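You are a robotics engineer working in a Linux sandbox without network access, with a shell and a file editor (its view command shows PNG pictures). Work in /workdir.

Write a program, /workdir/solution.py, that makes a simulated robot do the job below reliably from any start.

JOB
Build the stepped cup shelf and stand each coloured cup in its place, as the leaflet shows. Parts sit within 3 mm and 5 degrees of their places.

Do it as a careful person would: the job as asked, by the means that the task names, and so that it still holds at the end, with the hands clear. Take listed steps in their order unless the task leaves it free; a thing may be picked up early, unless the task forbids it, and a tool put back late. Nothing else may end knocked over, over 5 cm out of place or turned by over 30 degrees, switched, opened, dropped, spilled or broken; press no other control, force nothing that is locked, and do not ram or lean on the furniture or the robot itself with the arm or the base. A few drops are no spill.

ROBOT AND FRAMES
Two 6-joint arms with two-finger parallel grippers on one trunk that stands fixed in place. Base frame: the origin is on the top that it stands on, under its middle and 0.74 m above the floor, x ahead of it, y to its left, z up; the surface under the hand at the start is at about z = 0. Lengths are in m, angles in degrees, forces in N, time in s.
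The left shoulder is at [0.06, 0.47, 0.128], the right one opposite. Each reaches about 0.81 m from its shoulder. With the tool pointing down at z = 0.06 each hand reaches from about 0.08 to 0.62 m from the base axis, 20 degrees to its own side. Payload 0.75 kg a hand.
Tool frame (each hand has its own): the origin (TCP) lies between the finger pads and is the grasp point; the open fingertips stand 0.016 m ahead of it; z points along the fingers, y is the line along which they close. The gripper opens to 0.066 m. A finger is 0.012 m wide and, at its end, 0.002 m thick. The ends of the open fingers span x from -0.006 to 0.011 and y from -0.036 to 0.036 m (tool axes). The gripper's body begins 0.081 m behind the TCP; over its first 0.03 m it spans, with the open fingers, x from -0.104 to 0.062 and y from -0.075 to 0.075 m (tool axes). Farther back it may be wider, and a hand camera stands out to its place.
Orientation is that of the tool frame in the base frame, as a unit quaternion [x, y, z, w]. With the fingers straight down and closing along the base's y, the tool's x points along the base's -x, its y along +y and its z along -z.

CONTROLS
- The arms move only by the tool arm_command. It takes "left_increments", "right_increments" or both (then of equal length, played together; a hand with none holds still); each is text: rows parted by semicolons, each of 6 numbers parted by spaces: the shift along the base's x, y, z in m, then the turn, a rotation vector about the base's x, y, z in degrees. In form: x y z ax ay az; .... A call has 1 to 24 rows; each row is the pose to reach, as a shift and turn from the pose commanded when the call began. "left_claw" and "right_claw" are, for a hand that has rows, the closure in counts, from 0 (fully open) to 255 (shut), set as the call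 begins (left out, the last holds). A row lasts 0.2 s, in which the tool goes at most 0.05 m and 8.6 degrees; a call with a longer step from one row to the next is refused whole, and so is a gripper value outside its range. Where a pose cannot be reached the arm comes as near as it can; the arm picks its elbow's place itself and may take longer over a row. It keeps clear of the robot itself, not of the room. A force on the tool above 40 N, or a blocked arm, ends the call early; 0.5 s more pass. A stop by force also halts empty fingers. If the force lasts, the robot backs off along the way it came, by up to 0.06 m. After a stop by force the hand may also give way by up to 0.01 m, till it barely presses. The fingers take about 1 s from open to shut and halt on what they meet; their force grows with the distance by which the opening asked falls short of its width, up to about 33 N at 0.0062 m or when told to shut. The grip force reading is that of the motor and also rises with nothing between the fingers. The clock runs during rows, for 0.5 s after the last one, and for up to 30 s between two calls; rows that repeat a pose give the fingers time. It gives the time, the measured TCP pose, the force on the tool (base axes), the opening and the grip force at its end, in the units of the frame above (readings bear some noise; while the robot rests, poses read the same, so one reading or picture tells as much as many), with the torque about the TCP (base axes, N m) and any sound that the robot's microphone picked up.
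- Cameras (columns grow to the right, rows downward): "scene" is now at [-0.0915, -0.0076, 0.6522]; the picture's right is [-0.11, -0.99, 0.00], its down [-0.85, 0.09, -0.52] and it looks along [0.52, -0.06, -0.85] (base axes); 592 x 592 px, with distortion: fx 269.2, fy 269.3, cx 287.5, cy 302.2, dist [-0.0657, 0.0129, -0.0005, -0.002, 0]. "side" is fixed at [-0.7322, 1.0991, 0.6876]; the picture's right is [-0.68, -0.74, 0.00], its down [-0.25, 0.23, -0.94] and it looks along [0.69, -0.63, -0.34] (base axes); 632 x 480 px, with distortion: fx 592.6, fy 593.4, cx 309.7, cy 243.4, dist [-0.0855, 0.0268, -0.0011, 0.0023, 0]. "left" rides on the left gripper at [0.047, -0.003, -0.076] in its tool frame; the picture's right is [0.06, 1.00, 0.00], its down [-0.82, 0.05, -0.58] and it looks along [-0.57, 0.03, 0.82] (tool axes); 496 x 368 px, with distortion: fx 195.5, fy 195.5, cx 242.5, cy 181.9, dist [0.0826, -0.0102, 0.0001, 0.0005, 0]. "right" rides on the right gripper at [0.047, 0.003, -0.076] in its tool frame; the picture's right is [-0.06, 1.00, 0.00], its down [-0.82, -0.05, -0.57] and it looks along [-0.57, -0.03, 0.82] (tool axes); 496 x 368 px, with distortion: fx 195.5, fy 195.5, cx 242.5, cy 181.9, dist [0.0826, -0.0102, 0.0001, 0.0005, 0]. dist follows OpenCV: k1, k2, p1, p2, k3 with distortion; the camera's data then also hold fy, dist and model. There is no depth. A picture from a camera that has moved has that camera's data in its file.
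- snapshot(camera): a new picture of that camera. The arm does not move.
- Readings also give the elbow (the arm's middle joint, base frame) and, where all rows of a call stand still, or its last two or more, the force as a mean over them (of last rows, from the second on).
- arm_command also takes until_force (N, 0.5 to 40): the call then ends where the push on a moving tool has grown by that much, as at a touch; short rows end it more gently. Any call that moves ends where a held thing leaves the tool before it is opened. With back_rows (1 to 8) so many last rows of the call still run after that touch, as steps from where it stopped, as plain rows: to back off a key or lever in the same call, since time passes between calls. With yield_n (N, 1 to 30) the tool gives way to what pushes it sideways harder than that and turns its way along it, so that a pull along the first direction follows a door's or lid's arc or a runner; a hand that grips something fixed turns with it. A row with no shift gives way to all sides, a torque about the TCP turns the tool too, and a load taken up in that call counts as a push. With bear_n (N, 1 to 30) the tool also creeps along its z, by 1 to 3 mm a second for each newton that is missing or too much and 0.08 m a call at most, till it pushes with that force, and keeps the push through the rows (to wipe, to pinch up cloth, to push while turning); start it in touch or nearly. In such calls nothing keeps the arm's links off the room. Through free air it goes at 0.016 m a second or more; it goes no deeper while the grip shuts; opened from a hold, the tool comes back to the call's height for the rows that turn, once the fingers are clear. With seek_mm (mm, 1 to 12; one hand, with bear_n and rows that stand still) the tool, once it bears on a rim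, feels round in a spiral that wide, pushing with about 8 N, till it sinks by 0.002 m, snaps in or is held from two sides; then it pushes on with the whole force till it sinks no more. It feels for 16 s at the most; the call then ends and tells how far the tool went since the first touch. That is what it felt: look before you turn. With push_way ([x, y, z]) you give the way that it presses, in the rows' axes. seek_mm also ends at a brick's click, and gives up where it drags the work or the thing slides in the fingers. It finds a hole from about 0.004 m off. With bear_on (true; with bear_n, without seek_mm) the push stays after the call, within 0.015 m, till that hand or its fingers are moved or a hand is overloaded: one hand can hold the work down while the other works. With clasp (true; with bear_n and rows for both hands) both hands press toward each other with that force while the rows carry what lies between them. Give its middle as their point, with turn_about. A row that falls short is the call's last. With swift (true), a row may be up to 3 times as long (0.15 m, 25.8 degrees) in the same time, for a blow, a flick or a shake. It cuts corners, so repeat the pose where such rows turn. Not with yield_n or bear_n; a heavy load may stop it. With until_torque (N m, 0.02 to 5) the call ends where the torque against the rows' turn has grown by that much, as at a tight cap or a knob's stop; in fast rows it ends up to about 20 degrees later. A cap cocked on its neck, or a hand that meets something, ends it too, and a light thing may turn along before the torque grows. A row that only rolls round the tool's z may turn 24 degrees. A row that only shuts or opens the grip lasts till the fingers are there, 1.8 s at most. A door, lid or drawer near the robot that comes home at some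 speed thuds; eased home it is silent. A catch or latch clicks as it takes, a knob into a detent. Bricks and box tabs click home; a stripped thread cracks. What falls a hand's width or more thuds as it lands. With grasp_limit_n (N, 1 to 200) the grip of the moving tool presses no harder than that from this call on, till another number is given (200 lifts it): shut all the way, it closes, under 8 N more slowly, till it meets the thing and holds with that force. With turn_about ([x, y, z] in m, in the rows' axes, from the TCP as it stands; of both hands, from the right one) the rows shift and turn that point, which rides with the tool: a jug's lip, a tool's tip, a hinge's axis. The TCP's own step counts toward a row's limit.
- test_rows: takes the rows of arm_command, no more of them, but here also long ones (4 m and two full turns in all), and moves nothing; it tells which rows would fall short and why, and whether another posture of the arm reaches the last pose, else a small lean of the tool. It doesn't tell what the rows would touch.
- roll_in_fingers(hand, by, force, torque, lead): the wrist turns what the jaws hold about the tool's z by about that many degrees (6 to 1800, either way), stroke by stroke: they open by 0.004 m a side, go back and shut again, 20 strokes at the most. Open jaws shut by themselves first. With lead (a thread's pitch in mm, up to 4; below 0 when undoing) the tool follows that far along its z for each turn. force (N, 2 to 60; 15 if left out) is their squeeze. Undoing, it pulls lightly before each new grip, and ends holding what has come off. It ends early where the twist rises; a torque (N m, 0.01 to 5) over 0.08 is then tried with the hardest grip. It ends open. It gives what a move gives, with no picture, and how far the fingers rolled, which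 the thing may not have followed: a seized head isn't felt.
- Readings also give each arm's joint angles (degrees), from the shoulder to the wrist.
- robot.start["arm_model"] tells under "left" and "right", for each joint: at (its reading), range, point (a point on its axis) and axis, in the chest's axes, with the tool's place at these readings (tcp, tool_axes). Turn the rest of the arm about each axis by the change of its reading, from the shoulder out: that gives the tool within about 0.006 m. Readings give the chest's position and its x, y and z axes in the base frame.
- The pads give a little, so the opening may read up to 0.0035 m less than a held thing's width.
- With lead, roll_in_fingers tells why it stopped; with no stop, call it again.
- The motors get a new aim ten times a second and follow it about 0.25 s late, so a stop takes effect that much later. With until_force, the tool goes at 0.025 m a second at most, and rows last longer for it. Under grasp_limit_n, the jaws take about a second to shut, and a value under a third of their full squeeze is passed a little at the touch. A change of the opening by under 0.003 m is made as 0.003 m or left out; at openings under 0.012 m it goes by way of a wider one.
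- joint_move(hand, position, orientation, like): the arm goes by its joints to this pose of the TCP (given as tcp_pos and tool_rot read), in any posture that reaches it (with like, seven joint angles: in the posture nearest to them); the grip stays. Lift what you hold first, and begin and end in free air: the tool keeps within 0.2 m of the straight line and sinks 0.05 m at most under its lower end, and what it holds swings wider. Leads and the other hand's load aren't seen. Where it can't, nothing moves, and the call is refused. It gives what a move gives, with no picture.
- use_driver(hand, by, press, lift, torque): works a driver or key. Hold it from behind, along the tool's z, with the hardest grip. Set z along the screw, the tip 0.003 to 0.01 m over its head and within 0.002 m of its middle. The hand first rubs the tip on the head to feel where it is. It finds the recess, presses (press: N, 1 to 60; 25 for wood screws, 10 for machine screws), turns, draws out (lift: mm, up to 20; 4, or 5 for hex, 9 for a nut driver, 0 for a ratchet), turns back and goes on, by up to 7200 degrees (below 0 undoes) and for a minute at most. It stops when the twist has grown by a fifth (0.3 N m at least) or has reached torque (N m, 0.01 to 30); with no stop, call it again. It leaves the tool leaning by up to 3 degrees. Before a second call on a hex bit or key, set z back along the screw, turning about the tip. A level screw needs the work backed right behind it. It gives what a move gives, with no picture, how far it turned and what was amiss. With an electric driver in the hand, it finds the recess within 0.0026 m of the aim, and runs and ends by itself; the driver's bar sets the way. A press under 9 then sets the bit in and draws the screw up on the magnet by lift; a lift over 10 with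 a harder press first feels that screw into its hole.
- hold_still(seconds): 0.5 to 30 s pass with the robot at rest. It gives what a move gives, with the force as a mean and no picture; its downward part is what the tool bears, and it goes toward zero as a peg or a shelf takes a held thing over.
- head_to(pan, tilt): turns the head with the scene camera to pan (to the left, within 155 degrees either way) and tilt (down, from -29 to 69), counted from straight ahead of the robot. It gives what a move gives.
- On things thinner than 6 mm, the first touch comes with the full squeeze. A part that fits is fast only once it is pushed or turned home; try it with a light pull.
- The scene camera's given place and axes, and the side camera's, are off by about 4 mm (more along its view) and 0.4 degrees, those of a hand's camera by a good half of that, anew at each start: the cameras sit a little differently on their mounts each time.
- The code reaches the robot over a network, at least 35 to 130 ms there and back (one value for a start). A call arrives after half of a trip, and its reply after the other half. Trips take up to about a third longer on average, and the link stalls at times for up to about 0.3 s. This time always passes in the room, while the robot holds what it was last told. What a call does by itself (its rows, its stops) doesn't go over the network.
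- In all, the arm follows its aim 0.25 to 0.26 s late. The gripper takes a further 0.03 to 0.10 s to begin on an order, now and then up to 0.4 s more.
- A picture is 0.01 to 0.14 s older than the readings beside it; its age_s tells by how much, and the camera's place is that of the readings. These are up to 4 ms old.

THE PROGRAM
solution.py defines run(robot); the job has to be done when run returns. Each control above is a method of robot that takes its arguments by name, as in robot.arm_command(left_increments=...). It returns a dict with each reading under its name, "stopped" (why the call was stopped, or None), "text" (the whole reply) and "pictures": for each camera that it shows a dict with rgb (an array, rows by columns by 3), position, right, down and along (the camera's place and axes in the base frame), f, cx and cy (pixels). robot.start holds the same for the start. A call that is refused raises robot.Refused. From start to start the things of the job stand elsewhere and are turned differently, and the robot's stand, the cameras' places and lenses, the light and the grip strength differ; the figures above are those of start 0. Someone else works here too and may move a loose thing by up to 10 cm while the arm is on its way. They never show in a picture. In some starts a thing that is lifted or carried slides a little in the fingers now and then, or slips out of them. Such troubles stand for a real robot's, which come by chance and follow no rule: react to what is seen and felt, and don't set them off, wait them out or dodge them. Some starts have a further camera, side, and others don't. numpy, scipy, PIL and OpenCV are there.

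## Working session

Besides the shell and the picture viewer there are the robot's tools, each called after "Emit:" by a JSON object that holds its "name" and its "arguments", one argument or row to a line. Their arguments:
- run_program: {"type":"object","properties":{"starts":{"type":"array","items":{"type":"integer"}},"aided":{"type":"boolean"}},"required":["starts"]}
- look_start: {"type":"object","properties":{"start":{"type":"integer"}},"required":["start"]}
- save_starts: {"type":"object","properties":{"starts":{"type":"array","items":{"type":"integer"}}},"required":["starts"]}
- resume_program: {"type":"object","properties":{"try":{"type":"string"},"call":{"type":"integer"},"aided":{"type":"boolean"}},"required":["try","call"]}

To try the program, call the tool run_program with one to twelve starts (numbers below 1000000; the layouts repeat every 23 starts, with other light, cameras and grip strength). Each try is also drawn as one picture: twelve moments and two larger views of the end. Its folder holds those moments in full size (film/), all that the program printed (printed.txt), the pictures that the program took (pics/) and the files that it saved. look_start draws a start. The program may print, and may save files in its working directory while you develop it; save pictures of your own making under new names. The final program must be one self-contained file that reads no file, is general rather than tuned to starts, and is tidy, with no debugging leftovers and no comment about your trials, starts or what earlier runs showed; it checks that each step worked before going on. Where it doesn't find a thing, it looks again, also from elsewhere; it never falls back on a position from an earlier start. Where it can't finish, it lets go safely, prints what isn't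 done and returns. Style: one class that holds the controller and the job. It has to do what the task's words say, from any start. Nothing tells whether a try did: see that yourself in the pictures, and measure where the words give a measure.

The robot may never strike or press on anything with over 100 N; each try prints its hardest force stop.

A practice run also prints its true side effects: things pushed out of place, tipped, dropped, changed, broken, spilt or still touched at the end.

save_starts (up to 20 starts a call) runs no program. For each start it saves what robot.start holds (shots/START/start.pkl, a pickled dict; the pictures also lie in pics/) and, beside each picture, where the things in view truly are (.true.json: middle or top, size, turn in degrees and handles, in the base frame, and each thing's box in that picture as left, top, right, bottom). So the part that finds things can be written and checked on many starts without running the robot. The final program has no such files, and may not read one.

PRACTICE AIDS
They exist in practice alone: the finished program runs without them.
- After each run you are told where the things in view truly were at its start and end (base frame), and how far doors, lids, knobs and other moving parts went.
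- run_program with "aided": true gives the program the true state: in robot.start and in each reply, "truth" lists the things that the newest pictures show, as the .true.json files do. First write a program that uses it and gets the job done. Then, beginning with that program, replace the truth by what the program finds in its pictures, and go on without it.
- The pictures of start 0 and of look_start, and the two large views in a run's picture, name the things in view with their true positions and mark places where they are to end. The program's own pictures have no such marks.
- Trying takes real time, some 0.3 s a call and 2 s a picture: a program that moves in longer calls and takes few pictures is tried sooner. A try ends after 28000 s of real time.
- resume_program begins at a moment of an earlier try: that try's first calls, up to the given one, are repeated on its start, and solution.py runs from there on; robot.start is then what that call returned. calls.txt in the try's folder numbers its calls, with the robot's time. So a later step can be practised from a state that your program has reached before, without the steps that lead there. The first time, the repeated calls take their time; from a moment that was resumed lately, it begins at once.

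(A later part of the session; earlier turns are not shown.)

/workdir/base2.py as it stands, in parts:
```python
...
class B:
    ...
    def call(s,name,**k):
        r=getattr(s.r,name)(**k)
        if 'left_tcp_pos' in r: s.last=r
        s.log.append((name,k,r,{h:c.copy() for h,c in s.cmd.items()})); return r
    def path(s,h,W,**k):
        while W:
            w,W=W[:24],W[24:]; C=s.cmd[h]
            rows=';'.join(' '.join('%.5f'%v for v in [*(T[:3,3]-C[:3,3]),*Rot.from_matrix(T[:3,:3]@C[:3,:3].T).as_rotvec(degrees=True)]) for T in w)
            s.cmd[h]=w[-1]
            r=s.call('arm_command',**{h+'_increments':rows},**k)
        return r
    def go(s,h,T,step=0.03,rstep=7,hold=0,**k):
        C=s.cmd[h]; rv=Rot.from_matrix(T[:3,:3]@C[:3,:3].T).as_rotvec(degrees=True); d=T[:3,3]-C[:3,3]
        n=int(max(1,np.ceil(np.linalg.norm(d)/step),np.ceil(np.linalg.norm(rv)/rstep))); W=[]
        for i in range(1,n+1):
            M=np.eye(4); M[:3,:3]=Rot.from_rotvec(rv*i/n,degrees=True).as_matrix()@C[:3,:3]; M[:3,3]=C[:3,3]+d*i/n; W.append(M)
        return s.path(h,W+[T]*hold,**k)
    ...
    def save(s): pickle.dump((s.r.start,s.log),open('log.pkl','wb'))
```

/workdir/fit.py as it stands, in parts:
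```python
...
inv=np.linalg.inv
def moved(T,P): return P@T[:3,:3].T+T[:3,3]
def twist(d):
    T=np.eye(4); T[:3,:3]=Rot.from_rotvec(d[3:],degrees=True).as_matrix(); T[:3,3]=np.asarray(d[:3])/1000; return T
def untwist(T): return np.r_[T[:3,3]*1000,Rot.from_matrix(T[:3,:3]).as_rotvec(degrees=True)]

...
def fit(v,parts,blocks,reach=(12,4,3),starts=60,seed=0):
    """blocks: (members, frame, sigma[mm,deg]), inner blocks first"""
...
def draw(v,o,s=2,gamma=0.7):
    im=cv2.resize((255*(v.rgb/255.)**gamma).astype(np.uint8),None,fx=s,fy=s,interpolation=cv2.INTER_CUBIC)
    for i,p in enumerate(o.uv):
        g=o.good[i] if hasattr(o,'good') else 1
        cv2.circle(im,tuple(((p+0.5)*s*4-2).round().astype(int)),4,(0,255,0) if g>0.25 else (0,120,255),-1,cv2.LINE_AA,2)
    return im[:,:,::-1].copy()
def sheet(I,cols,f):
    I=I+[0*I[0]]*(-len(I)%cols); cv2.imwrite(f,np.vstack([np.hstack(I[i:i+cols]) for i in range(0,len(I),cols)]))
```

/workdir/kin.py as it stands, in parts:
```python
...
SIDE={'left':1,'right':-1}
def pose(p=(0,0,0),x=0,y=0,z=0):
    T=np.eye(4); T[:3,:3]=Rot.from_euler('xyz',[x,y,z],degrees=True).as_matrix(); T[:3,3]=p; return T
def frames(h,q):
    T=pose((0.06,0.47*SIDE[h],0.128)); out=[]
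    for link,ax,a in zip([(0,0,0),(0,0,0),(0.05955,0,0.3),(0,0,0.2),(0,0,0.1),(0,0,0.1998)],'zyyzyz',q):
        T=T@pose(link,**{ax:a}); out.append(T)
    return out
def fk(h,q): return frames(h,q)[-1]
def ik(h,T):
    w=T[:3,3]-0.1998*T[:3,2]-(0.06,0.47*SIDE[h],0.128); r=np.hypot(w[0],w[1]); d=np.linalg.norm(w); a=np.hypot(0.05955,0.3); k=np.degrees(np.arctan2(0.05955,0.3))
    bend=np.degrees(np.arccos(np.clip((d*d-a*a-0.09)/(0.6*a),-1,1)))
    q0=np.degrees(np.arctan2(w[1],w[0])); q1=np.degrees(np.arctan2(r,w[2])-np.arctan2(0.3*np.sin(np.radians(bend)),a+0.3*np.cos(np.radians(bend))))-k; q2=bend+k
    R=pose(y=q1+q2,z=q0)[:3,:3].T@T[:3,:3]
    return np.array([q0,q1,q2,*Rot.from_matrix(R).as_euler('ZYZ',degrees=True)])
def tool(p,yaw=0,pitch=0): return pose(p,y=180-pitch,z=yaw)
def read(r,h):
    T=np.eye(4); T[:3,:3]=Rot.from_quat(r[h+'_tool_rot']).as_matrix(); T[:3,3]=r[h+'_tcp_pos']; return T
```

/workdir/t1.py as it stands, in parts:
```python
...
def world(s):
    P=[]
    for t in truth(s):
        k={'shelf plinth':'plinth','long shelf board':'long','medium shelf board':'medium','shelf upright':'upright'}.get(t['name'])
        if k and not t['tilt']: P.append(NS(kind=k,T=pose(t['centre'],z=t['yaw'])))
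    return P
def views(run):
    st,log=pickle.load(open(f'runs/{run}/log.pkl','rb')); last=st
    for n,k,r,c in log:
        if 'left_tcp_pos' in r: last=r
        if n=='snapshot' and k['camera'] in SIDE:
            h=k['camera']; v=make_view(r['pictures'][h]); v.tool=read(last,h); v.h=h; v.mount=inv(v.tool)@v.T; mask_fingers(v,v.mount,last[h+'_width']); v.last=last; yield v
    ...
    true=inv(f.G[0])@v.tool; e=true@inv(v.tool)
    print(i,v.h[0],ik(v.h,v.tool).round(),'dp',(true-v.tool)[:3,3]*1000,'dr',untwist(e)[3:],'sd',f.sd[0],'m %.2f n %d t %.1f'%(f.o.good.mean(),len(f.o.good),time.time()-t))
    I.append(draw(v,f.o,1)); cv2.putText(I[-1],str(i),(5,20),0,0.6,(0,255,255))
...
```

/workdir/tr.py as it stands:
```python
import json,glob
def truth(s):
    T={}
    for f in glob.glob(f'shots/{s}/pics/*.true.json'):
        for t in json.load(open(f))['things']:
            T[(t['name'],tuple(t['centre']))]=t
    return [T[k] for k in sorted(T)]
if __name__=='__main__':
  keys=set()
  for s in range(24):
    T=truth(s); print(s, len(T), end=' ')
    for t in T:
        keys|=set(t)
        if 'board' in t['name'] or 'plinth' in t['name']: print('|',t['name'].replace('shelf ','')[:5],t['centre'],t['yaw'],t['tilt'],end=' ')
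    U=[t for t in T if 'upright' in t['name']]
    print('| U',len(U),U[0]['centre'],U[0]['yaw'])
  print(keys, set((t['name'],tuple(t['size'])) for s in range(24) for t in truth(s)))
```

View /workdir/start0/pics/000_scene.png

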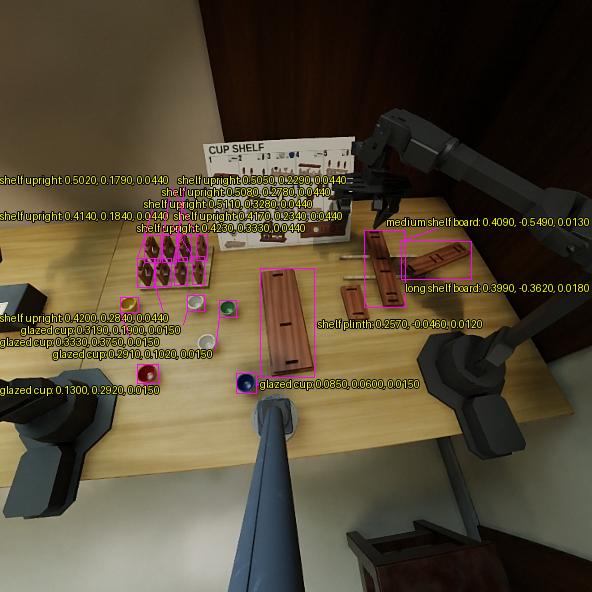

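```bash
cd /workdir; ls v runs; cat > t3.py <<'EOF'
from t1 import *
import sys
out=[]
for run,s in (('007_start0',0),('007_start6',6),('007_start19',19)):
  P=world(s); I=[]
  for i,v in enumerate(views(run)):
    W=v.tool@pose((0,0,-0.1))
    f=fit(v,P,[(P,W,[6,6,6,3,3,3])],reach=(40,10,4,3),starts=150)
    if f is None: continue
    true=inv(f.G[0])@v.tool; e=true@inv(v.tool)
    q=ik(v.h,v.tool)
    print(s,i,v.h[0],q.round(),'dp',(true-v.tool)[:3,3]*1000,'dr',untwist(e)[3:],'sd',f.sd[0].max().round(2),'m %.2f n %d'%(f.o.good.mean(),len(f.o.good)))
    out.append(dict(s=s,i=i,h=v.h,q=q,tool=v.tool,true=true,cov=f.cov,W=W,m=f.o.good.mean(),n=len(f.o.good),mount=v.mount))
    I.append(draw(v,f.o,1)); cv2.putText(I[-1],str(i),(5,20),0,0.6,(0,255,255))
  sheet(I[12:28],4,f'v/a{s}.png')
pickle.dump(out,open('cal7.pkl','wb'))
EOF
python t3.py > v/t3.txt; head -56 v/t3.txt
```

```text
runs:
003_start10
004_start0
005_start18
006_start18
007_start0
007_start19
007_start6

v:
a.png
b.png
c.png
m0.png
m1.png
m2.png
m3.png
t0.png
t1.png
t18.png
t26.png
0 0 r [ 62.  14.  87.   1.  80. -18.] dp [-2.48  7.08  0.31] dr [ 2.05  0.6  -2.35] sd 0.67 m 0.44 n 851
0 1 r [ 62.  14.  87.   1.  80. -18.] dp [-2.7   7.25  0.68] dr [ 2.06  0.49 -2.37] sd 0.64 m 0.45 n 858
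0 2 r [ 62.  15.  87.   1.  80. -18.] dp [-2.47  7.29 -0.02] dr [ 2.01  0.47 -2.38] sd 0.61 m 0.44 n 881
0 3 r [ 62.  14.  87.   1.  80. -18.] dp [-2.58  7.4   0.41] dr [ 2.08  0.51 -2.35] sd 0.65 m 0.45 n 854
0 4 r [ 62.  14.  87.   1.  80. -18.] dp [-2.56  7.26  0.58] dr [ 2.03  0.52 -2.36] sd 0.65 m 0.44 n 858
0 5 r [ 62.  14.  86.   1.  80. -18.] dp [-2.52  7.23  0.42] dr [ 2.15  0.56 -2.33] sd 0.66 m 0.45 n 839
0 6 r [ 62.  14.  86.   1.  80. -18.] dp [-2.64  7.34  0.45] dr [ 2.07  0.52 -2.36] sd 0.67 m 0.45 n 846
0 7 r [ 62.  14.  86.   1.  80. -18.] dp [-2.48  7.05  0.33] dr [ 2.09  0.56 -2.35] sd 0.67 m 0.44 n 846
0 8 r [ 62.  14.  86.   1.  80. -18.] dp [-2.52  7.27  0.45] dr [ 2.09  0.55 -2.34] sd 0.66 m 0.45 n 843
0 9 r [ 62.  14.  86.   1.  80. -18.] dp [-2.52  7.42  0.62] dr [ 2.11  0.55 -2.35] sd 0.63 m 0.45 n 856
0 10 r [ 62.  14.  87.   1.  80. -18.] dp [-2.28  7.27  0.33] dr [ 2.08  0.56 -2.35] sd 0.66 m 0.45 n 846
0 11 r [ 62.  14.  86.   1.  80. -18.] dp [-2.56  7.27  0.58] dr [ 2.11  0.57 -2.33] sd 0.67 m 0.44 n 848
0 12 r [66. 14. 80. -0. 85. 39.] dp [-1.2   5.41  0.72] dr [ 2.14  0.65 -2.21] sd 0.91 m 0.51 n 449
0 13 r [74. 16. 81.  0. 82. 74.] dp [-3.12  4.99  0.03] dr [ 1.89  0.59 -2.39] sd 1.96 m 0.52 n 337
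0 14 r [ 63.  22.  45.  -3. 121. -30.] dp [-2.29  4.09 -1.76] dr [ 2.31  0.45 -1.64] sd 2.59 m 0.47 n 486
0 15 r [ 45.  13.  93.  20.  73. -84.] dp [-3.99  7.28 11.49] dr [-0.72  0.38 -2.9 ] sd 1.26 m 0.53 n 438
0 16 r [ 51. -25. 117.  10.  68. -24.] dp [0.51 3.04 5.33] dr [ 2.57  1.21 -2.01] sd 1.69 m 0.47 n 534
0 17 r [ 52.   5.  82.   6.  91. -53.] dp [-2.23  6.99  1.92] dr [ 1.75  0.65 -2.2 ] sd 2.27 m 0.57 n 336
0 18 r [ 34.   5. 103.  28.  68. -85.] dp [-1.22  0.15 14.69] dr [-0.13  0.51 -2.74] sd 1.17 m 0.55 n 419
0 19 r [ 66.  18.  65.  -4. 104. -40.] dp [-3.5   5.61 -0.6 ] dr [ 2.28  0.75 -2.03] sd 2.75 m 0.53 n 326
0 20 r [ 38. -11. 127.  37.  55. -82.] dp [3.03 3.15 3.32] dr [ 1.72  0.99 -2.6 ] sd 1.34 m 0.53 n 391
0 21 r [ 33. -26. 128.  27.  61. -59.] dp [3.39 2.32 4.21] dr [ 2.25  0.84 -2.3 ] sd 1.54 m 0.48 n 518
0 22 r [ 62.  27.  67.  -2.  96. -17.] dp [-4.37  7.33 -1.3 ] dr [ 1.88 -0.1  -2.34] sd 0.5 m 0.48 n 806
0 23 r [ 66.  41.  46. -12. 111. -40.] dp [-3.68  2.28 -2.7 ] dr [ 3.72  0.31 -1.95] sd 1.35 m 0.56 n 320
0 24 r [64. 23. 75.  3. 87. 27.] dp [-1.22  6.    0.48] dr [ 2.01  0.63 -2.32] sd 0.48 m 0.46 n 514
0 25 r [ 57.  11.  78.   1.  92. -20.] dp [-1.62  6.05  0.57] dr [ 2.21  0.52 -2.13] sd 1.27 m 0.47 n 723
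0 26 r [ 62.  20.  79.  -1.  86. -39.] dp [-3.88  6.89 -0.39] dr [ 2.14  0.45 -2.41] sd 0.75 m 0.50 n 546
0 27 r [67. 13. 82.  0. 86. 30.] dp [-2.28  6.74  0.47] dr [ 1.99  0.46 -2.33] sd 0.84 m 0.46 n 618
0 28 l [-65.  21.  76.   0.  83.  15.] dp [ 4.63 -2.7   0.25] dr [ 1.13 -2.38 -0.8 ] sd 0.7 m 0.64 n 427
0 29 l [-65.  22.  76.   0.  83.  15.] dp [ 3.77 -2.88  0.68] dr [ 1.18 -2.34 -0.73] sd 0.64 m 0.64 n 427
0 30 l [-65.  23.  75.   0.  83.  15.] dp [ 3.87 -2.31  1.92] dr [ 1.3  -2.26 -0.75] sd 0.64 m 0.63 n 423
0 31 l [-65.  22.  75.   0.  83.  15.] dp [ 4.35 -3.01  0.07] dr [ 1.09 -2.34 -0.77] sd 0.72 m 0.63 n 436
0 32 l [-65.  22.  76.   0.  83.  15.] dp [ 3.75 -2.72  2.4 ] dr [ 1.34 -2.26 -0.74] sd 0.68 m 0.64 n 420
0 33 l [-65.  22.  75.   0.  83.  15.] dp [ 3.75 -2.69  2.53] dr [ 1.31 -2.24 -0.71] sd 0.67 m 0.63 n 428
0 34 l [-65.  22.  75.   0.  83.  15.] dp [ 3.63 -2.91  0.82] dr [ 1.18 -2.39 -0.7 ] sd 0.66 m 0.63 n 424
0 35 l [-65.  22.  75.  -0.  84.  15.] dp [ 4.34 -2.94 -0.23] dr [ 1.08 -2.36 -0.75] sd 0.7 m 0.64 n 430
0 36 l [-65.  22.  75.   0.  83.  15.] dp [ 3.49 -2.34  2.4 ] dr [ 1.41 -2.28 -0.67] sd 0.68 m 0.63 n 423
0 37 l [-65.  22.  75.   0.  83.  15.] dp [ 3.64 -2.6   2.5 ] dr [ 1.36 -2.31 -0.67] sd 0.67 m 0.63 n 429
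0 38 l [-65.  22.  75.   0.  83.  15.] dp [ 4.45 -3.05 -0.13] dr [ 1.06 -2.34 -0.75] sd 0.71 m 0.63 n 430
0 39 l [-65.  22.  75.   0.  83.  15.] dp [ 4.58 -2.98 -0.17] dr [ 1.06 -2.32 -0.79] sd 0.71 m 0.63 n 433
0 40 l [-41.  27.  60. -22.  92.  83.] dp [-0.94 -1.22  0.94] dr [ 2.2  -2.55  0.28] sd 1.34 m 0.67 n 290
0 41 l [-69.  29.  53.   0. 100.   7.] dp [ 3.08 -4.14 -2.94] dr [ 0.53 -2.2  -0.04] sd 0.81 m 0.61 n 467
0 42 l [-67.  21.  54.  -1. 104.  24.] dp [ 2.52 -4.36 -3.04] dr [ 0.52 -2.39  0.26] sd 1.79 m 0.61 n 342
0 43 l [-53.  20.  67. -10.  86.  54.] dp [-0.23 -2.65  0.87] dr [ 1.7  -2.75  0.04] sd 1.51 m 0.66 n 342
0 44 l [-66.  33.  44.   0. 106.  -2.] dp [ 2.13 -3.84 -3.64] dr [ 0.6  -2.29  0.28] sd 0.54 m 0.60 n 568
0 45 l [-74.  -2. 104.   6.  58. -15.] dp [ 2.62 -3.38  4.26] dr [ 0.81 -2.33 -1.01] sd 1.05 m 0.55 n 469
0 46 l [-72.  33.  51.   2. 100.  22.] dp [ 1.82 -4.24 -3.61] dr [ 0.41 -2.48 -0.07] sd 0.84 m 0.59 n 454
0 47 l [-79.  27.  62.   8.  89. -57.] dp [ 1.61 -3.71 -2.74] dr [-0.04 -2.52 -0.14] sd 0.45 m 0.65 n 388
0 48 l [-71.  21.  73.   5.  79. -28.] dp [ 2.5  -3.98 -2.11] dr [ 0.38 -2.32 -0.43] sd 0.34 m 0.57 n 493
0 49 l [-73.  18.  74.   3.  84. -20.] dp [ 2.45 -4.09 -2.9 ] dr [ 0.32 -2.45 -0.3 ] sd 0.51 m 0.56 n 538
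0 50 l [-58.  17.  80. -14.  76.  63.] dp [-4.45 -4.3   0.69] dr [ 2.28 -3.15 -0.06] sd 1.06 m 0.60 n 399
0 51 l [-19. -13. 103.  -6.  79.  28.] dp [ 2.76 -1.2  -1.5 ] dr [ 2.61 -1.37  0.06] sd 1.1 m 0.51 n 582
0 52 l [-66. -21. 121.  33.  70. -76.] dp [ 3.94 -4.98  3.48] dr [ 0.5  -2.18 -0.93] sd 1.35 m 0.54 n 604
0 53 l [-11. -40. 129. -12.  61.  25.] dp [1.92 0.6  0.41] dr [ 2.44 -0.88  0.2 ] sd 1.15 m 0.50 n 623
0 54 l [-34.  -1.  88.   2.  90. -24.] dp [ 3.73  0.46 -1.98] dr [ 1.74 -1.81 -0.06] sd 1.26 m 0.48 n 681
0 55 l [-31.  -3.  99.   1.  80.  -5.] dp [ 3.55 -1.35 -1.85] dr [ 2.17 -1.73 -0.24] sd 0.95 m 0.51 n 632
```

```bash
cd /workdir; cat > t4.py <<'EOF'
from fit import *
import pickle
from scipy.optimize import least_squares
np.set_printoptions(precision=2,suppress=True,linewidth=200)
D=pickle.load(open('cal7.pkl','rb'))
def torque(h,q):
    F=frames(h,q); ax=[2,1,1,2,1,2]
    # crude masses at link ends
    pts=[(1,moved(F[1],np.array([[0.02,0,0.2]]))[0],0.8),(2,moved(F[2],np.array([[0,0,0.1]]))[0],0.4),(3,moved(F[3],np.array([[0,0,0.05]]))[0],0.2),(4,moved(F[4],np.array([[0,0,0.07]]))[0],0.6)]
    t=np.zeros(6)
    for j in range(6):
        a=F[j][:3,ax[j]]; o=F[j][:3,3]
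        if j==2: o=F[2][:3,3]
        for k,p,m in pts:
            if k>=j: t[j]+=a@np.cross(p-o,[0,0,-9.81*m])
    return t
def model(h,q,x,mode):
    dq=x[:6].copy()
    if 'g' in mode: dq+=x[12:18]*torque(h,q)
    if 's' in mode: dq+=x[18:24]*(q-[0,10,90,0,80,0])/100
    T=fk(h,q+dq)@twist(x[6:12])
    if 'b' in mode:
        S=pose((0.06,0.47*SIDE[h],0.0)); T=S@twist(x[24:30])@inv(S)@T
    return T
for mode in ('','g','s','b','gs','gb'):
 for s in (0,6,19):
  for h in SIDE:
    d=[a for a in D if a['s']==s and a['h']==h][11:]
    def res(x,raw=False):
        R=[]
        for a in d:
            e=untwist(inv(a['W'])@ (model(h,a['q'],x,mode)@inv(a['true']))@a['W'])
            C=a['cov']+np.diag([0.3,0.3,0.3,0.08,0.08,0.08])**2
            R.append(e if raw else np.linalg.solve(np.linalg.cholesky(C),e))
        if raw: return np.array(R)
        return np.r_[np.concatenate(R),x/np.r_[[2]*6,[1.5]*3,[0.3]*3,[1]*6,[2]*6,[3]*3,[1]*3]]
    r=least_squares(res,np.zeros(30),loss='soft_l1'); x=r.x; e=res(x,True)
    print(mode,s,h[0],'cost %.0f'%r.cost,'off',x[:6],'mount',x[6:12],*(['g',x[13:17]] if 'g' in mode else []),*(['s',x[18:24]] if 's' in mode else []),*(['b',x[24:]] if 'b' in mode else []),'mad',np.median(abs(e),0))
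EOF
python t4.py
```

```text
 0 l cost 78 off [-0.89  0.3  -0.05  2.36 -0.73 -0.6 ] mount [-1.32 -0.08  1.05 -0.17  0.18 -0.01] mad [0.48 0.81 0.83 0.18 0.13 0.08]
 0 r cost 97 off [ 0.02 -0.07  0.08  1.26 -1.25  2.1 ] mount [-0.81  0.89 -0.23 -0.14 -0.44  0.03] mad [0.84 1.11 0.67 0.16 0.19 0.1 ]
 6 l cost 34 off [-0.14  0.06 -0.15 -0.25 -0.42 -0.77] mount [ 1.1   1.59  0.86  0.09 -0.04 -0.02] mad [0.22 0.45 0.15 0.09 0.04 0.04]
 6 r cost 179 off [ 0.91 -0.06  0.69 -0.52 -3.04  1.82] mount [-3.2   2.28  5.48 -0.02 -0.17  0.03] mad [2.25 1.36 1.87 0.14 0.39 0.18]
 19 l cost 81 off [ 0.97 -0.09  0.14 -2.57  0.27  3.92] mount [ 4.05  1.32 -4.57  0.11 -0.22  0.04] mad [0.43 0.83 0.75 0.08 0.14 0.1 ]
 19 r cost 121 off [ 0.3   0.02 -0.05 -1.51  0.75  1.31] mount [-1.36  0.53 -2.31  0.08  0.33  0.02] mad [1.4  1.61 0.78 0.21 0.16 0.12]
g 0 l cost 76 off [-0.89  0.07  0.28  2.35 -0.8  -0.61] mount [-1.54 -0.19  1.22 -0.2   0.22 -0.01] g [ 0.03 -0.08  0.12  0.44] mad [0.66 1.23 0.64 0.18 0.18 0.08]
g 0 r cost 73 off [ 0.07 -0.84 -0.19  1.22 -1.27  2.22] mount [-1.17  0.77  0.35 -0.17 -0.35  0.03] g [0.13 0.15 1.48 1.  ] mad [0.88 1.37 0.24 0.25 0.16 0.08]
g 6 l cost 32 off [-0.15  0.03  0.18 -0.24 -0.35 -0.78] mount [ 1.08  1.58  1.38  0.09 -0.03 -0.02] g [ 0.01 -0.16  0.4   0.67] mad [0.19 0.43 0.15 0.1  0.04 0.04]
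g 6 r cost 145 off [ 1.14 -1.25  1.07 -0.65 -3.28  2.13] mount [-4.1   1.39  5.41 -0.1   0.05  0.03] g [0.19 0.   0.99 2.25] mad [2.07 1.42 0.81 0.11 0.26 0.15]
g 19 l cost 78 off [ 1.04 -0.34  2.35 -2.63  0.08  4.  ] mount [ 3.61  0.92 -5.07  0.03 -0.17  0.04] g [ 0.02 -0.73  0.05  0.39] mad [0.71 0.92 0.82 0.04 0.14 0.09]
g 19 r cost 114 off [ 0.33  0.39 -1.21 -1.53  0.86  1.33] mount [-1.22  0.3  -2.13  0.04  0.26  0.03] g [-0.05  0.38  0.09 -0.32] mad [1.18 1.7  0.48 0.21 0.26 0.12]
s 0 l cost 71 off [-0.93  0.28  0.12  2.36 -0.89 -0.61] mount [-1.21 -0.16  0.35 -0.18  0.19 -0.01] s [-0.1   0.35  0.22  0.27  0.11  0.21] mad [0.72 1.31 0.59 0.2  0.11 0.08]
s 0 r cost 76 off [-0.17 -0.29  0.11  1.23 -1.14  2.19] mount [-1.31  0.75  0.8  -0.17 -0.36  0.03] s [ 0.35  0.96  0.08 -0.82 -0.31  0.06] mad [1.01 1.14 0.37 0.2  0.16 0.08]
s 6 l cost 31 off [-0.12  0.07 -0.25 -0.26 -0.3  -0.75] mount [ 1.11  1.56  1.44  0.08 -0.05 -0.02] s [ 0.03  0.19  0.21 -0.23 -0.03  0.11] mad [0.17 0.47 0.19 0.09 0.04 0.05]
s 6 r cost 141 off [ 0.95 -0.25  1.04 -0.66 -3.28  2.17] mount [-3.42  1.41  4.21 -0.11 -0.09  0.03] s [ 0.29  0.93 -0.47 -0.1  -1.09  0.36] mad [1.46 1.48 0.76 0.12 0.33 0.12]
s 19 l cost 63 off [ 1.11 -0.37  0.54 -2.61  0.05  3.99] mount [ 2.93  1.21 -4.91  0.05 -0.18  0.04] s [ 0.15 -0.42 -0.84 -0.5  -0.68  0.02] mad [0.41 1.17 0.55 0.04 0.09 0.1 ]
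s 19 r cost 100 off [ 1.02  0.33 -0.28 -1.52  0.78  1.33] mount [-0.22 -0.02 -3.25  0.03  0.26  0.02] s [-1.17  0.32  0.8  -0.35  1.01 -0.31] mad [0.81 1.   0.57 0.21 0.24 0.07]
b 0 l cost 66 off [-0.53 -0.04 -0.1   2.29 -0.61 -0.42] mount [-1.33  0.13  1.   -0.09  0.15 -0.01] b [-1.43 -0.4  -1.04  0.31 -0.03 -0.13] mad [0.42 1.1  0.5  0.14 0.1  0.1 ]
b 0 r cost 61 off [-0.01  0.39 -1.06  1.11 -0.79  2.13] mount [-2.2   0.39 -2.48 -0.09 -0.21  0.03] b [-3.78 -3.11 -5.11  0.17  0.24 -0.  ] mad [0.93 0.56 0.34 0.13 0.14 0.07]
b 6 l cost 24 off [ 0.05 -0.04 -0.53 -0.16 -0.15 -0.58] mount [ 1.2   1.73  0.81  0.1  -0.07 -0.01] b [-2.57 -0.15 -1.22  0.17  0.17  0.01] mad [0.22 0.45 0.12 0.08 0.04 0.03]
b 6 r cost 131 off [ 0.27  0.95 -0.23 -0.42 -2.83  1.41] mount [-4.13  0.32  1.71 -0.28 -0.09  0.03] b [-6.51 -1.22 -3.12  0.06 -0.65  0.07] mad [1.1  1.04 0.76 0.15 0.21 0.12]
b 19 l cost 46 off [ 0.73 -0.11  0.38 -2.61 -0.19  3.87] mount [ 2.25  0.36 -4.37 -0.02 -0.02  0.04] b [-0.36  3.12  1.65  0.01  0.12  0.17] mad [0.42 0.64 0.53 0.06 0.08 0.09]
b 19 r cost 89 off [ 0.22 -1.09  0.25 -1.43  0.94  1.28] mount [ 0.1  -0.18 -2.3  -0.1  -0.04  0.02] b [ 0.85  0.93  0.22 -0.88  0.34  0.06] mad [0.81 1.25 0.69 0.21 0.16 0.12]
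gs 0 l cost 71 off [-0.94  0.41  0.86  2.37 -0.85 -0.62] mount [-1.17 -0.15  0.35 -0.16  0.19 -0.01] g [-0.03 -0.28  0.04 -0.51] s [-0.09  0.55  0.27  0.32 -0.13  0.21] mad [0.62 1.34 0.6  0.21 0.13 0.08]
gs 0 r cost 73 off [-0.14 -0.93 -0.15  1.22 -1.14  2.22] mount [-1.3   0.78  0.92 -0.18 -0.37  0.03] g [0.14 0.1  0.36 1.17] s [ 0.33 -0.03  0.11 -0.69  0.01  0.03] mad [0.83 1.28 0.25 0.24 0.17 0.06]
gs 6 l cost 30 off [-0.12  0.36  0.5  -0.25 -0.29 -0.75] mount [ 1.1   1.56  1.55  0.09 -0.04 -0.02] g [-0.07 -0.29  0.04  0.44] s [ 0.03  0.73  0.23 -0.21  0.03  0.11] mad [0.18 0.46 0.16 0.1  0.05 0.05]
gs 6 r cost 139 off [ 1.   -1.05  0.49 -0.68 -3.33  2.19] mount [-3.61  1.39  4.23 -0.13 -0.06  0.03] g [ 0.18  0.23 -0.25  0.84] s [ 0.25 -0.27 -0.34 -0.29 -0.77  0.33] mad [1.64 1.52 0.71 0.14 0.27 0.11]
gs 19 l cost 63 off [ 1.11 -0.02  0.87 -2.62  0.07  3.99] mount [ 2.96  1.18 -4.87  0.04 -0.19  0.04] g [-0.08 -0.13  0.05  0.06] s [ 0.16  0.25 -0.82 -0.49 -0.72  0.01] mad [0.42 1.12 0.45 0.04 0.09 0.1 ]
gs 19 r cost 98 off [ 1.07  0.49 -1.98 -1.53  0.77  1.34] mount [-0.15 -0.02 -3.34  0.02  0.24  0.03] g [-0.03  0.64  0.3  -0.01] s [-1.24  0.57  0.7  -0.2   1.08 -0.33] mad [0.98 1.28 0.48 0.19 0.2  0.06]
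gb 0 l cost 65 off [-0.53 -0.08  0.53  2.3  -0.62 -0.42] mount [-1.29  0.1   0.4  -0.09  0.19 -0.01] g [-0.   -0.24 -0.49 -0.  ] b [-1.46 -0.41 -1.84  0.32 -0.   -0.13] mad [0.41 0.99 0.51 0.12 0.1  0.1 ]
gb 0 r cost 60 off [ 0.09  0.03 -0.97  1.11 -0.87  2.25] mount [-2.08  0.51 -2.1  -0.1  -0.19  0.03] g [0.04 0.08 0.4  0.11] b [-2.28 -2.4  -4.9   0.25  0.21  0.02] mad [0.7  0.61 0.22 0.16 0.13 0.07]
gb 6 l cost 23 off [ 0.06  0.    0.14 -0.15 -0.12 -0.58] mount [ 1.21  1.75  0.66  0.11 -0.07 -0.01] g [-0.01 -0.26 -0.01  0.06] b [-2.61 -0.25 -1.5   0.15  0.16  0.01] mad [0.26 0.42 0.09 0.07 0.04 0.03]
gb 6 r cost 125 off [ 0.42 -0.14  0.24 -0.42 -3.14  1.59] mount [-3.94  0.55  3.08 -0.33 -0.06  0.03] g [0.09 0.08 0.03 1.29] b [-4.23 -0.63 -1.25 -0.17 -0.59  0.1 ] mad [1.29 1.2  0.57 0.14 0.18 0.12]
gb 19 l cost 44 off [ 0.71 -0.15  1.93 -2.62 -0.24  3.87] mount [ 2.27  0.26 -4.55 -0.08 -0.03  0.04] g [ 0.01 -0.55  0.19  0.4 ] b [-0.05  2.85  1.78 -0.06  0.13  0.17] mad [0.38 0.62 0.54 0.06 0.09 0.11]
gb 19 r cost 87 off [ 0.21 -1.56 -0.08 -1.45  0.93  1.26] mount [ 0.35 -0.24 -2.45 -0.1  -0.06  0.02] g [ 0.03  0.16 -0.58  0.31] b [ 0.52  0.89  0.2  -1.11  0.49  0.05] mad [0.58 1.12 0.54 0.2  0.16 0.11]
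```

```bash
cd /workdir
cat kin.py base2.py > solution.py; cat >> solution.py <<'EOF'
def run(robot):
    b=B(robot); h='left'
    T=tool([0.3,0.4,0.25],-20); r=b.call('joint_move',hand=h,position=list(T[:3,3]),orientation=list(Rot.from_matrix(T[:3,:3]).as_quat())); b.cmd[h]=T
    print(r['text'][:900]); print(ik(h,T)-b.q(h))
    T=tool([0.2,0.0,0.15],-90,15); b.go(h,T); u=ik(h,T); print(u, u-b.q(h)); q0=u.copy()
    for step,n in ((0.1,22),(-0.1,30),(0.03,70)):
        for i in range(n):
            u=u+step*np.array([0.7,1,0.7,1,1,1]); b.path(h,[fk(h,u)]); print(step,u-q0,b.q(h)-q0,u-b.q(h),b.last['left_contact_force'],b.last['t'])
    b.save()
EOF
```

```text
(no output)
```

Emit:
{"name": "run_program", "arguments": {
  "starts": [0],
  "aided": true
}}

```text
start 0: the program ran to its end; ended at 101 s after 124 calls; force stops 0; side effects: none; picture: runs/008_start0/film.png
truly, at the start (base frame, m): shelf plinth middle [0.257, -0.046, 0.012], turned 2.0 degrees; shelf upright middle [0.423, 0.333, 0.044], turned -93.0 degrees; shelf upright middle [0.42, 0.284, 0.044], turned -93.0 degrees; shelf upright middle [0.417, 0.234, 0.044], turned -93.0 degrees; glazed cup middle [0.085, 0.06, 0.015], turned -143.0 degrees; glazed cup middle [0.319, 0.19, 0.015], turned -2.0 degrees; long shelf board middle [0.399, -0.362, 0.018], turned -4.0 degrees; shelf upright middle [0.414, 0.184, 0.044], turned -93.0 degrees; shelf upright middle [0.511, 0.328, 0.044], turned -93.0 degrees; shelf upright middle [0.508, 0.278, 0.044], turned -93.0 degrees; glazed cup middle [0.333, 0.375, 0.015], turned -89.0 degrees; glazed cup middle [0.291, 0.102, 0.015], turned -134.0 degrees; medium shelf board middle [0.409, -0.549, 0.013], turned 109.0 degrees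; shelf upright middle [0.505, 0.229, 0.044], turned -93.0 degrees; shelf upright middle [0.502, 0.179, 0.044], turned -93.0 degrees; glazed cup middle [0.13, 0.292, 0.015], turned -81.0 degrees
truly, at the end (base frame, m): shelf plinth middle [0.257, -0.046, 0.012], turned 2.0 degrees; shelf upright middle [0.423, 0.333, 0.044], turned -93.0 degrees; shelf upright middle [0.42, 0.284, 0.044], turned -93.0 degrees; shelf upright middle [0.417, 0.234, 0.044], turned -93.0 degrees; glazed cup middle [0.085, 0.06, 0.015], turned -143.0 degrees; glazed cup middle [0.319, 0.19, 0.015], turned -2.0 degrees; long shelf board middle [0.399, -0.362, 0.018], turned -4.0 degrees; shelf upright middle [0.414, 0.184, 0.044], turned -93.0 degrees; shelf upright middle [0.511, 0.328, 0.044], turned -93.0 degrees; shelf upright middle [0.508, 0.278, 0.044], turned -93.0 degrees; glazed cup middle [0.333, 0.375, 0.015], turned -89.0 degrees; glazed cup middle [0.291, 0.102, 0.015], turned -134.0 degrees; medium shelf board middle [0.409, -0.549, 0.013], turned 109.0 degrees; shelf upright middle [0.505, 0.229, 0.044], turned -93.0 degrees; shelf upright middle [0.502, 0.179, 0.044], turned -93.0 degrees; glazed cup middle [0.13, 0.292, 0.015], turned -81.0 degrees
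0.65  0.14 -0.08 -0.42  0.41] [-0.9, 1.5, 0.8] 85.8
0.03 [0.53 0.76 0.53 0.76 0.76 0.76] [0.15 1.39 0.39 0.81 1.12 0.34] [ 0.38 -0.63  0.14 -0.05 -0.36  0.42] [0.7, -1.3, 2.6] 86.5
0.03 [0.55 0.79 0.55 0.79 0.79 0.79] [0.13 1.47 0.26 0.88 1.31 0.29] [ 0.42 -0.68  0.29 -0.09 -0.52  0.5 ] [-0.3, -1.1, 2.0] 87.3
0.03 [0.57 0.82 0.57 0.82 0.82 0.82] [0.32 1.43 0.57 0.82 1.06 0.59] [ 0.25 -0.61  0.01  0.   -0.24  0.23] [-0.1, 0.7, 1.2] 88.1
0.03 [0.6  0.85 0.6  0.85 0.85 0.85] [0.32 1.5  0.45 0.87 1.27 0.65] [ 0.27 -0.65  0.15 -0.02 -0.42  0.2 ] [-1.0, 0.6, 1.0] 88.9
0.03 [0.62 0.88 0.62 0.88 0.88 0.88] [0.33 1.49 0.5  0.87 1.23 0.66] [ 0.29 -0.61  0.12  0.01 -0.35  0.22] [-1.5, 0.5, 0.4] 89.6
0.03 [0.64 0.91 0.64 0.91 0.91 0.91] [0.28 1.45 0.6  1.16 1.16 0.52] [ 0.36 -0.54  0.04 -0.25 -0.25  0.39] [0.1, 0.9, 0.9] 90.4
0.03 [0.66 0.94 0.66 0.94 0.94 0.94] [0.28 1.44 0.66 1.16 1.1  0.53] [ 0.38 -0.5  -0.01 -0.22 -0.16  0.41] [-1.2, -1.3, 2.6] 91.2
0.03 [0.68 0.97 0.68 0.97 0.97 0.97] [0.3  1.44 0.71 1.15 1.06 0.55] [ 0.38 -0.47 -0.03 -0.18 -0.09  0.42] [0.5, -0.4, 2.1] 92.0
0.03 [0.7 1.  0.7 1.  1.  1. ] [0.32 1.49 0.91 1.21 1.22 0.56] [ 0.38 -0.49 -0.21 -0.21 -0.22  0.44] [-0.6, 1.5, 0.9] 92.8
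0.03 [0.72 1.03 0.72 1.03 1.03 1.03] [0.28 1.51 0.89 1.33 1.26 0.48] [ 0.44 -0.48 -0.17 -0.3  -0.23  0.55] [-1.1, 2.2, 1.0] 93.5
0.03 [0.74 1.06 0.74 1.06 1.06 1.06] [0.3  1.5  0.93 1.32 1.24 0.5 ] [ 0.44 -0.44 -0.18 -0.26 -0.18  0.56] [-1.2, 0.8, 0.3] 94.3
0.03 [0.76 1.09 0.76 1.09 1.09 1.09] [0.37 1.63 0.99 1.26 1.33 1.17] [ 0.39 -0.54 -0.23 -0.17 -0.24 -0.08] [0.1, 1.8, 1.1] 95.1
0.03 [0.78 1.12 0.78 1.12 1.12 1.12] [0.39 1.64 1.   1.26 1.32 1.18] [ 0.4  -0.52 -0.21 -0.14 -0.2  -0.06] [-1.4, 1.8, 0.6] 95.9
0.03 [0.81 1.15 0.81 1.15 1.15 1.15] [0.39 1.62 1.04 1.26 1.29 1.19] [ 0.42 -0.47 -0.23 -0.11 -0.14 -0.04] [-0.1, -1.7, 1.2] 96.6
0.03 [0.83 1.18 0.83 1.18 1.18 1.18] [0.42 1.7  1.02 1.25 1.24 1.22] [ 0.41 -0.52 -0.19 -0.07 -0.06 -0.04] [-0.1, -2.0, 2.3] 97.4
0.03 [0.85 1.21 0.85 1.21 1.21 1.21] [0.42 1.69 1.06 1.25 1.21 1.23] [ 0.43 -0.48 -0.21 -0.04 -0.   -0.02] [0.4, -1.7, 2.5] 98.2
0.03 [0.87 1.24 0.87 1.24 1.24 1.24] [0.4  1.71 1.05 1.41 1.4  1.31] [ 0.47 -0.47 -0.19 -0.17 -0.16 -0.07] [-0.9, 0.2, 1.4] 99.0
0.03 [0.89 1.27 0.89 1.27 1.27 1.27] [0.4  1.69 1.09 1.41 1.37 1.32] [ 0.49 -0.42 -0.2  -0.14 -0.1  -0.05] [-0.5, 0.0, 1.5] 99.8
0.03 [0.91 1.3  0.91 1.3  1.3  1.3 ] [0.57 1.68 1.3  1.38 1.19 1.51] [ 0.34 -0.38 -0.39 -0.08  0.11 -0.21] [0.9, -2.0, 2.3] 100.5
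```

```bash
cd /workdir; head -70 runs/008_start0/printed.txt | cut -c1-200
```

```text
t: 1.6
left_tcp_pos: [0.3017, 0.4004, 0.2462]
left_tool_rot: [0.172, 0.985, -0.001, -0.005]
left_contact_force: [3.9, 0.4, 2.3]
left_wrist_torque: [-0.03, -0.06, -0.07]
left_width: 0.0659
left_grasp_force: 0.1
left_joint angles: [16.0, -19.8, 0.0, 106.9, 0.1, 93.6, -3.9]
left_elbow: [0.016, 0.483, 0.4301]
right_tcp_pos: [0.3505, -0.228, 0.2417]
right_tool_rot: [-0.003, 1.0, -0.005, -0.006]
right_contact_force: [1.0, 1.3, 1.1]
right_wrist_torque: [-0.01, 0.03, -0.01]
right_width: 0.0659
right_grasp_force: 0.1
right_joint angles: [39.8, 4.3, 0.0, 82.1, 0.0, 94.5, 39.5]
right_elbow: [0.1229, -0.4179, 0.4229]
chest position: [0.0, 0.0, 0.1277]
chest axes: [[1.0, 0.0, 0.0], [0.0, 1.0, 0.0], [0.0, 0.0, 1.0]]
head pan, tilt: [-6.3, 58.6]
[-0.33 -0.61 -0.22  0.17  0.27 -0.13]
[-71.49  17.28  83.05  -5.18  65.5   20.07] [-0.15 -0.44 -1.31 -0.33 -0.07  0.54]
0.1 [0.07 0.1  0.07 0.1  0.1  0.1 ] [ 0.11  0.64  0.93  0.37  0.17 -0.35] [-0.04 -0.54 -0.86 -0.27 -0.07  0.45] [-1.9, 4.8, 0.2] 6.0
0.1 [0.14 0.2  0.14 0.2  0.2  0.2 ] [ 0.14  0.61  1.    0.29 -0.01 -0.12] [-0.   -0.41 -0.86 -0.09  0.21  0.32] [-1.2, 3.6, 0.2] 6.8
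0.1 [0.21 0.3  0.21 0.3  0.3  0.3 ] [ 0.12  0.94  0.92  0.41  0.56 -0.12] [ 0.09 -0.64 -0.71 -0.11 -0.26  0.42] [-3.5, 6.4, -1.1] 7.5
0.1 [0.28 0.4  0.28 0.4  0.4  0.4 ] [0.12 1.02 0.84 0.42 0.47 0.3 ] [ 0.16 -0.62 -0.56 -0.02 -0.07  0.1 ] [-1.1, 1.8, 1.3] 8.3
0.1 [0.35 0.5  0.35 0.5  0.5  0.5 ] [0.14 1.02 0.85 0.4  0.2  0.33] [ 0.21 -0.52 -0.5   0.1   0.3   0.17] [-0.6, -2.0, 1.8] 9.1
0.1 [0.42 0.6  0.42 0.6  0.6  0.6 ] [0.1  0.97 1.05 0.68 0.05 0.29] [ 0.32 -0.37 -0.63 -0.08  0.55  0.31] [0.1, -2.2, 2.1] 9.9
0.1 [0.49 0.7  0.49 0.7  0.7  0.7 ] [0.14 1.21 1.02 0.95 0.61 0.39] [ 0.35 -0.51 -0.53 -0.25  0.09  0.31] [-0.8, 2.6, 1.1] 10.7
0.1 [0.56 0.8  0.56 0.8  0.8  0.8 ] [0.16 1.19 1.09 0.95 0.56 0.42] [ 0.4  -0.39 -0.53 -0.15  0.24  0.38] [0.4, -1.7, 1.7] 11.4
0.1 [0.63 0.9  0.63 0.9  0.9  0.9 ] [0.44 1.22 1.23 0.78 0.62 0.76] [ 0.19 -0.32 -0.6   0.12  0.28  0.14] [-0.8, -0.1, 1.5] 12.2
0.1 [0.7 1.  0.7 1.  1.  1. ] [0.5  1.34 1.22 0.93 0.73 0.85] [ 0.2  -0.34 -0.52  0.07  0.27  0.15] [-0.6, 0.2, 1.8] 13.0
0.1 [0.77 1.1  0.77 1.1  1.1  1.1 ] [0.46 1.62 1.16 1.38 1.21 0.91] [ 0.31 -0.52 -0.39 -0.28 -0.11  0.19] [-1.4, 3.1, 0.4] 13.8
0.1 [0.84 1.2  0.84 1.2  1.2  1.2 ] [0.59 1.72 1.04 1.25 1.19 1.08] [ 0.25 -0.52 -0.2  -0.05  0.01  0.12] [0.3, -1.2, 2.2] 14.6
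0.1 [0.91 1.3  0.91 1.3  1.3  1.3 ] [0.83 1.68 1.2  1.02 1.15 1.55] [ 0.08 -0.38 -0.29  0.28  0.15 -0.25] [-0.4, 1.6, 1.5] 15.5
0.1 [0.98 1.4  0.98 1.4  1.4  1.4 ] [0.81 1.86 1.21 1.27 1.32 1.37] [ 0.17 -0.46 -0.23  0.13  0.08  0.03] [0.2, -0.8, 1.8] 16.3
0.1 [1.05 1.5  1.05 1.5  1.5  1.5 ] [0.85 1.97 1.38 1.65 1.59 1.46] [ 0.2  -0.47 -0.33 -0.15 -0.09  0.04] [-0.5, 2.0, 0.3] 17.1
0.1 [1.12 1.6  1.12 1.6  1.6  1.6 ] [0.87 1.96 1.43 1.65 1.55 1.48] [ 0.25 -0.36 -0.31 -0.05  0.05  0.12] [0.1, -1.0, 1.3] 17.9
0.1 [1.19 1.7  1.19 1.7  1.7  1.7 ] [0.97 2.18 1.48 1.52 1.49 1.63] [ 0.22 -0.48 -0.29  0.18  0.21  0.07] [-0.8, -0.4, 1.6] 18.6
0.1 [1.26 1.8  1.26 1.8  1.8  1.8 ] [1.01 2.43 1.41 1.87 2.24 1.79] [ 0.25 -0.63 -0.15 -0.07 -0.44  0.01] [-1.6, 3.8, 0.3] 19.4
0.1 [1.33 1.9  1.33 1.9  1.9  1.9 ] [1.08 2.45 1.49 1.86 1.88 1.71] [ 0.25 -0.55 -0.16  0.04  0.02  0.19] [0.2, -0.4, 1.4] 20.2
0.1 [1.4 2.  1.4 2.  2.  2. ] [1.1  2.59 1.38 2.02 2.05 1.84] [ 0.3  -0.59  0.02 -0.02 -0.05  0.16] [-0.7, 1.3, 1.2] 21.0
0.1 [1.47 2.1  1.47 2.1  2.1  2.1 ] [1.2  2.83 1.54 2.1  2.58 1.91] [ 0.27 -0.73 -0.07 -0.   -0.48  0.19] [-2.2, 3.1, 0.5] 21.8
0.1 [1.54 2.2  1.54 2.2  2.2  2.2 ] [1.27 2.93 1.44 1.98 2.54 2.1 ] [ 0.27 -0.73  0.1   0.22 -0.34  0.1 ] [0.6, -2.4, 2.2] 22.5
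-0.1 [1.47 2.1  1.47 2.1  2.1  2.1 ] [1.23 2.89 1.53 2.1  2.53 1.94] [ 0.24 -0.79 -0.06  0.   -0.43  0.16] [0.1, 0.4, 0.9] 23.3
-0.1 [1.4 2.  1.4 2.  2.  2. ] [1.29 2.87 1.54 1.99 2.76 2.1 ] [ 0.11 -0.87 -0.14  0.01 -0.76 -0.1 ] [-1.6, 3.6, 0.3] 24.1
-0.1 [1.33 1.9  1.33 1.9  1.9  1.9 ] [1.28 2.88 1.54 1.94 2.59 1.96] [ 0.05 -0.98 -0.21 -0.04 -0.69 -0.06] [-0.6, 2.0, -0.6] 25.0
-0.1 [1.26 1.8  1.26 1.8  1.8  1.8 ] [1.31 2.83 1.59 1.57 1.94 1.96] [-0.05 -1.03 -0.33  0.23 -0.14 -0.16] [1.4, -3.1, 0.8] 25.7
-0.1 [1.19 1.7  1.19 1.7  1.7  1.7 ] [1.29 2.88 1.51 1.64 2.12 1.91] [-0.1  -1.18 -0.32  0.06 -0.42 -0.21] [0.1, 0.2, -0.3] 26.5
-0.1 [1.12 1.6  1.12 1.6  1.6  1.6 ] [1.26 2.85 1.57 1.73 1.62 1.79] [-0.14 -1.25 -0.45 -0.13 -0.02 -0.19] [1.2, -2.6, 0.0] 27.3
-0.1 [1.05 1.5  1.05 1.5  1.5  1.5 ] [1.27 2.83 1.59 1.68 1.73 1.81] [-0.22 -1.33 -0.54 -0.18 -0.23 -0.31] [-0.8, 2.8, -1.4] 28.1
-0.1 [0.98 1.4  0.98 1.4  1.4  1.4 ] [1.28 2.82 1.45 1.31 1.83 1.77] [-0.3  -1.42 -0.47  0.09 -0.43 -0.37] [-0.9, 3.5, -2.1] 28.9
-0.1 [0.91 1.3  0.91 1.3  1.3  1.3 ] [1.19 2.82 1.43 1.38 1.74 1.5 ] [-0.28 -1.52 -0.52 -0.08 -0.44 -0.2 ] [-0.2, 1.9, -1.5] 29.7
-0.1 [0.84 1.2  0.84 1.2  1.2  1.2 ] [1.11 2.76 1.45 1.37 1.26 1.44] [-0.27 -1.56 -0.61 -0.17 -0.06 -0.24] [0.4, 0.8, -2.6] 30.4
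-0.1 [0.77 1.1  0.77 1.1  1.1  1.1 ] [1.13 2.86 1.25 1.26 1.32 1.48] [-0.36 -1.76 -0.48 -0.16 -0.22 -0.38] [1.9, -3.1, -1.4] 31.2
-0.1 [0.7 1.  0.7 1.  1.  1. ] [0.94 2.76 1.38 1.39 1.05 1.18] [-0.24 -1.76 -0.68 -0.39 -0.05 -0.18] [1.4, -4.0, -1.5] 32.0
-0.1 [0.63 0.9  0.63 0.9  0.9  0.9 ] [0.92 2.71 1.43 1.33 0.9  1.18] [-0.29 -1.81 -0.8  -0.43  0.   -0.28] [0.9, -2.5, -1.1] 32.8
-0.1 [0.56 0.8  0.56 0.8  0.8  0.8 ] [0.88 2.57 1.27 0.62 0.76 1.13] [-0.32 -1.77 -0.71  0.18  0.04 -0.33] [1.0, -4.1, -0.2] 33.6
-0.1 [0.49 0.7  0.49 0.7  0.7  0.7 ] [0.88 2.52 1.31 0.62 0.77 1.12] [-0.39 -1.82 -0.82  0.08 -0.07 -0.42] [0.8, -1.0, -3.7] 34.3
-0.1 [0.42 0.6  0.42 0.6  0.6  0.6 ] [0.78 2.58 1.12 0.67 1.15 0.91] [-0.36 -1.98 -0.7  -0.07 -0.55 -0.31] [0.4, 0.5, -3.3] 35.1
-0.1 [0.35 0.5  0.35 0.5  0.5  0.5 ] [0.83 2.37 1.04 0.32 1.04 0.98] [-0.48 -1.87 -0.69  0.18 -0.54 -0.48] [0.7, -0.3, -3.4] 35.9
-0.1 [0.28 0.4  0.28 0.4  0.4  0.4 ] [0.52 2.05 1.15 0.62 0.44 0.68] [-0.24 -1.65 -0.87 -0.22 -0.04 -0.28] [1.3, -3.1, -1.7] 36.7
-0.1 [0.21 0.3  0.21 0.3  0.3  0.3 ] [0.49 2.   1.21 0.53 0.38 0.52] [-0.28 -1.7  -1.   -0.23 -0.08 -0.22] [1.1, -0.6, -3.2] 37.5
-0.1 [0.14 0.2  0.14 0.2  0.2  0.2 ] [0.44 1.98 1.12 0.42 0.18 0.5 ] [-0.3  -1.78 -0.98 -0.22  0.02 -0.3 ] [0.6, -1.5, -2.4] 38.2
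-0.1 [0.07 0.1  0.07 0.1  0.1  0.1 ] [0.39 1.99 1.06 0.43 0.23 0.45] [-0.32 -1.89 -0.99 -0.33 -0.13 -0.35] [-0.6, -0.6, -3.6] 39.0
-0.1 [0. 0. 0. 0. 0. 0.] [0.32 1.79 1.04 0.17 0.19 0.37] [-0.32 -1.79 -1.04 -0.17 -0.19 -0.37] [1.1, -0.8, -2.3] 39.8
-0.1 [-0.07 -0.1  -0.07 -0.1  -0.1  -0.1 ] [ 0.25  1.7   0.93 -0.03  0.02  0.2 ] [-0.32 -1.8  -1.   -0.07 -0.12 -0.3 ] [1.6, -2.3, -2.7] 40.6
-0.1 [-0.14 -0.2  -0.14 -0.2  -0.2  -0.2 ] [ 0.03  1.54  0.86 -0.11 -0.08  0.08] [-0.17 -1.74 -1.   -0.09 -0.12 -0.28] [2.1, -0.5, -2.3] 41.4
-0.1 [-0.21 -0.3  -0.21 -0.3  -0.3  -0.3 ] [ 0.03  1.42  0.72 -0.1  -0.08  0.07] [-0.24 -1.72 -0.93 -0.2  -0.22 -0.37] [-0.1, 0.5, -3.3] 42.1
-0.1 [-0.28 -0.4  -0.28 -0.4  -0.4  -0.4 ] [ 0.06  1.2   0.59 -0.44 -0.13  0.11] [-0.34 -1.6  -0.87  0.04 -0.27 -0.51] [1.2, -1.8, -1.9] 42.9
```

```bash
cd /workdir; cat kin.py base2.py > solution.py; cat >> solution.py <<'EOF'
def run(robot):
    b=B(robot); h='left'
    T=tool([0.3,0.4,0.25],-20); r=b.call('joint_move',hand=h,position=list(T[:3,3]),orientation=list(Rot.from_matrix(T[:3,:3]).as_quat())); b.cmd[h]=T
    T=tool([0.2,0.0,0.15],-90,15); b.go(h,T); u=ik(h,T); q0=u.copy()
    def show(tag): print(tag,b.q(h)-ik(h,b.cmd[h]),(read(b.last,h)-b.cmd[h])[:3,3]*1000,b.last['t'])
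    show('go')
    for i in range(10): b.path(h,[T]); show('zero')
    for i in range(4): b.call('hold_still',seconds=1); show('hold')
    for i in range(8): b.path(h,[T]*6); show('zero6')
    for i in range(15): T=pose((0,0,-0.002))@T; b.path(h,[T]); show('down')
    for i in range(15): T=pose((0,0,0.002))@T; b.path(h,[T]); show('up')
    for i in range(15): T=pose((0,0,-0.002))@T; b.path(h,[T]*4); show('down4')
    for i in range(15): T=pose((0,0,0.002))@T; b.path(h,[T],until_force=30); show('upF')
    b.save()
    print(' '*2000)
EOF
```

```text
(no output)
```

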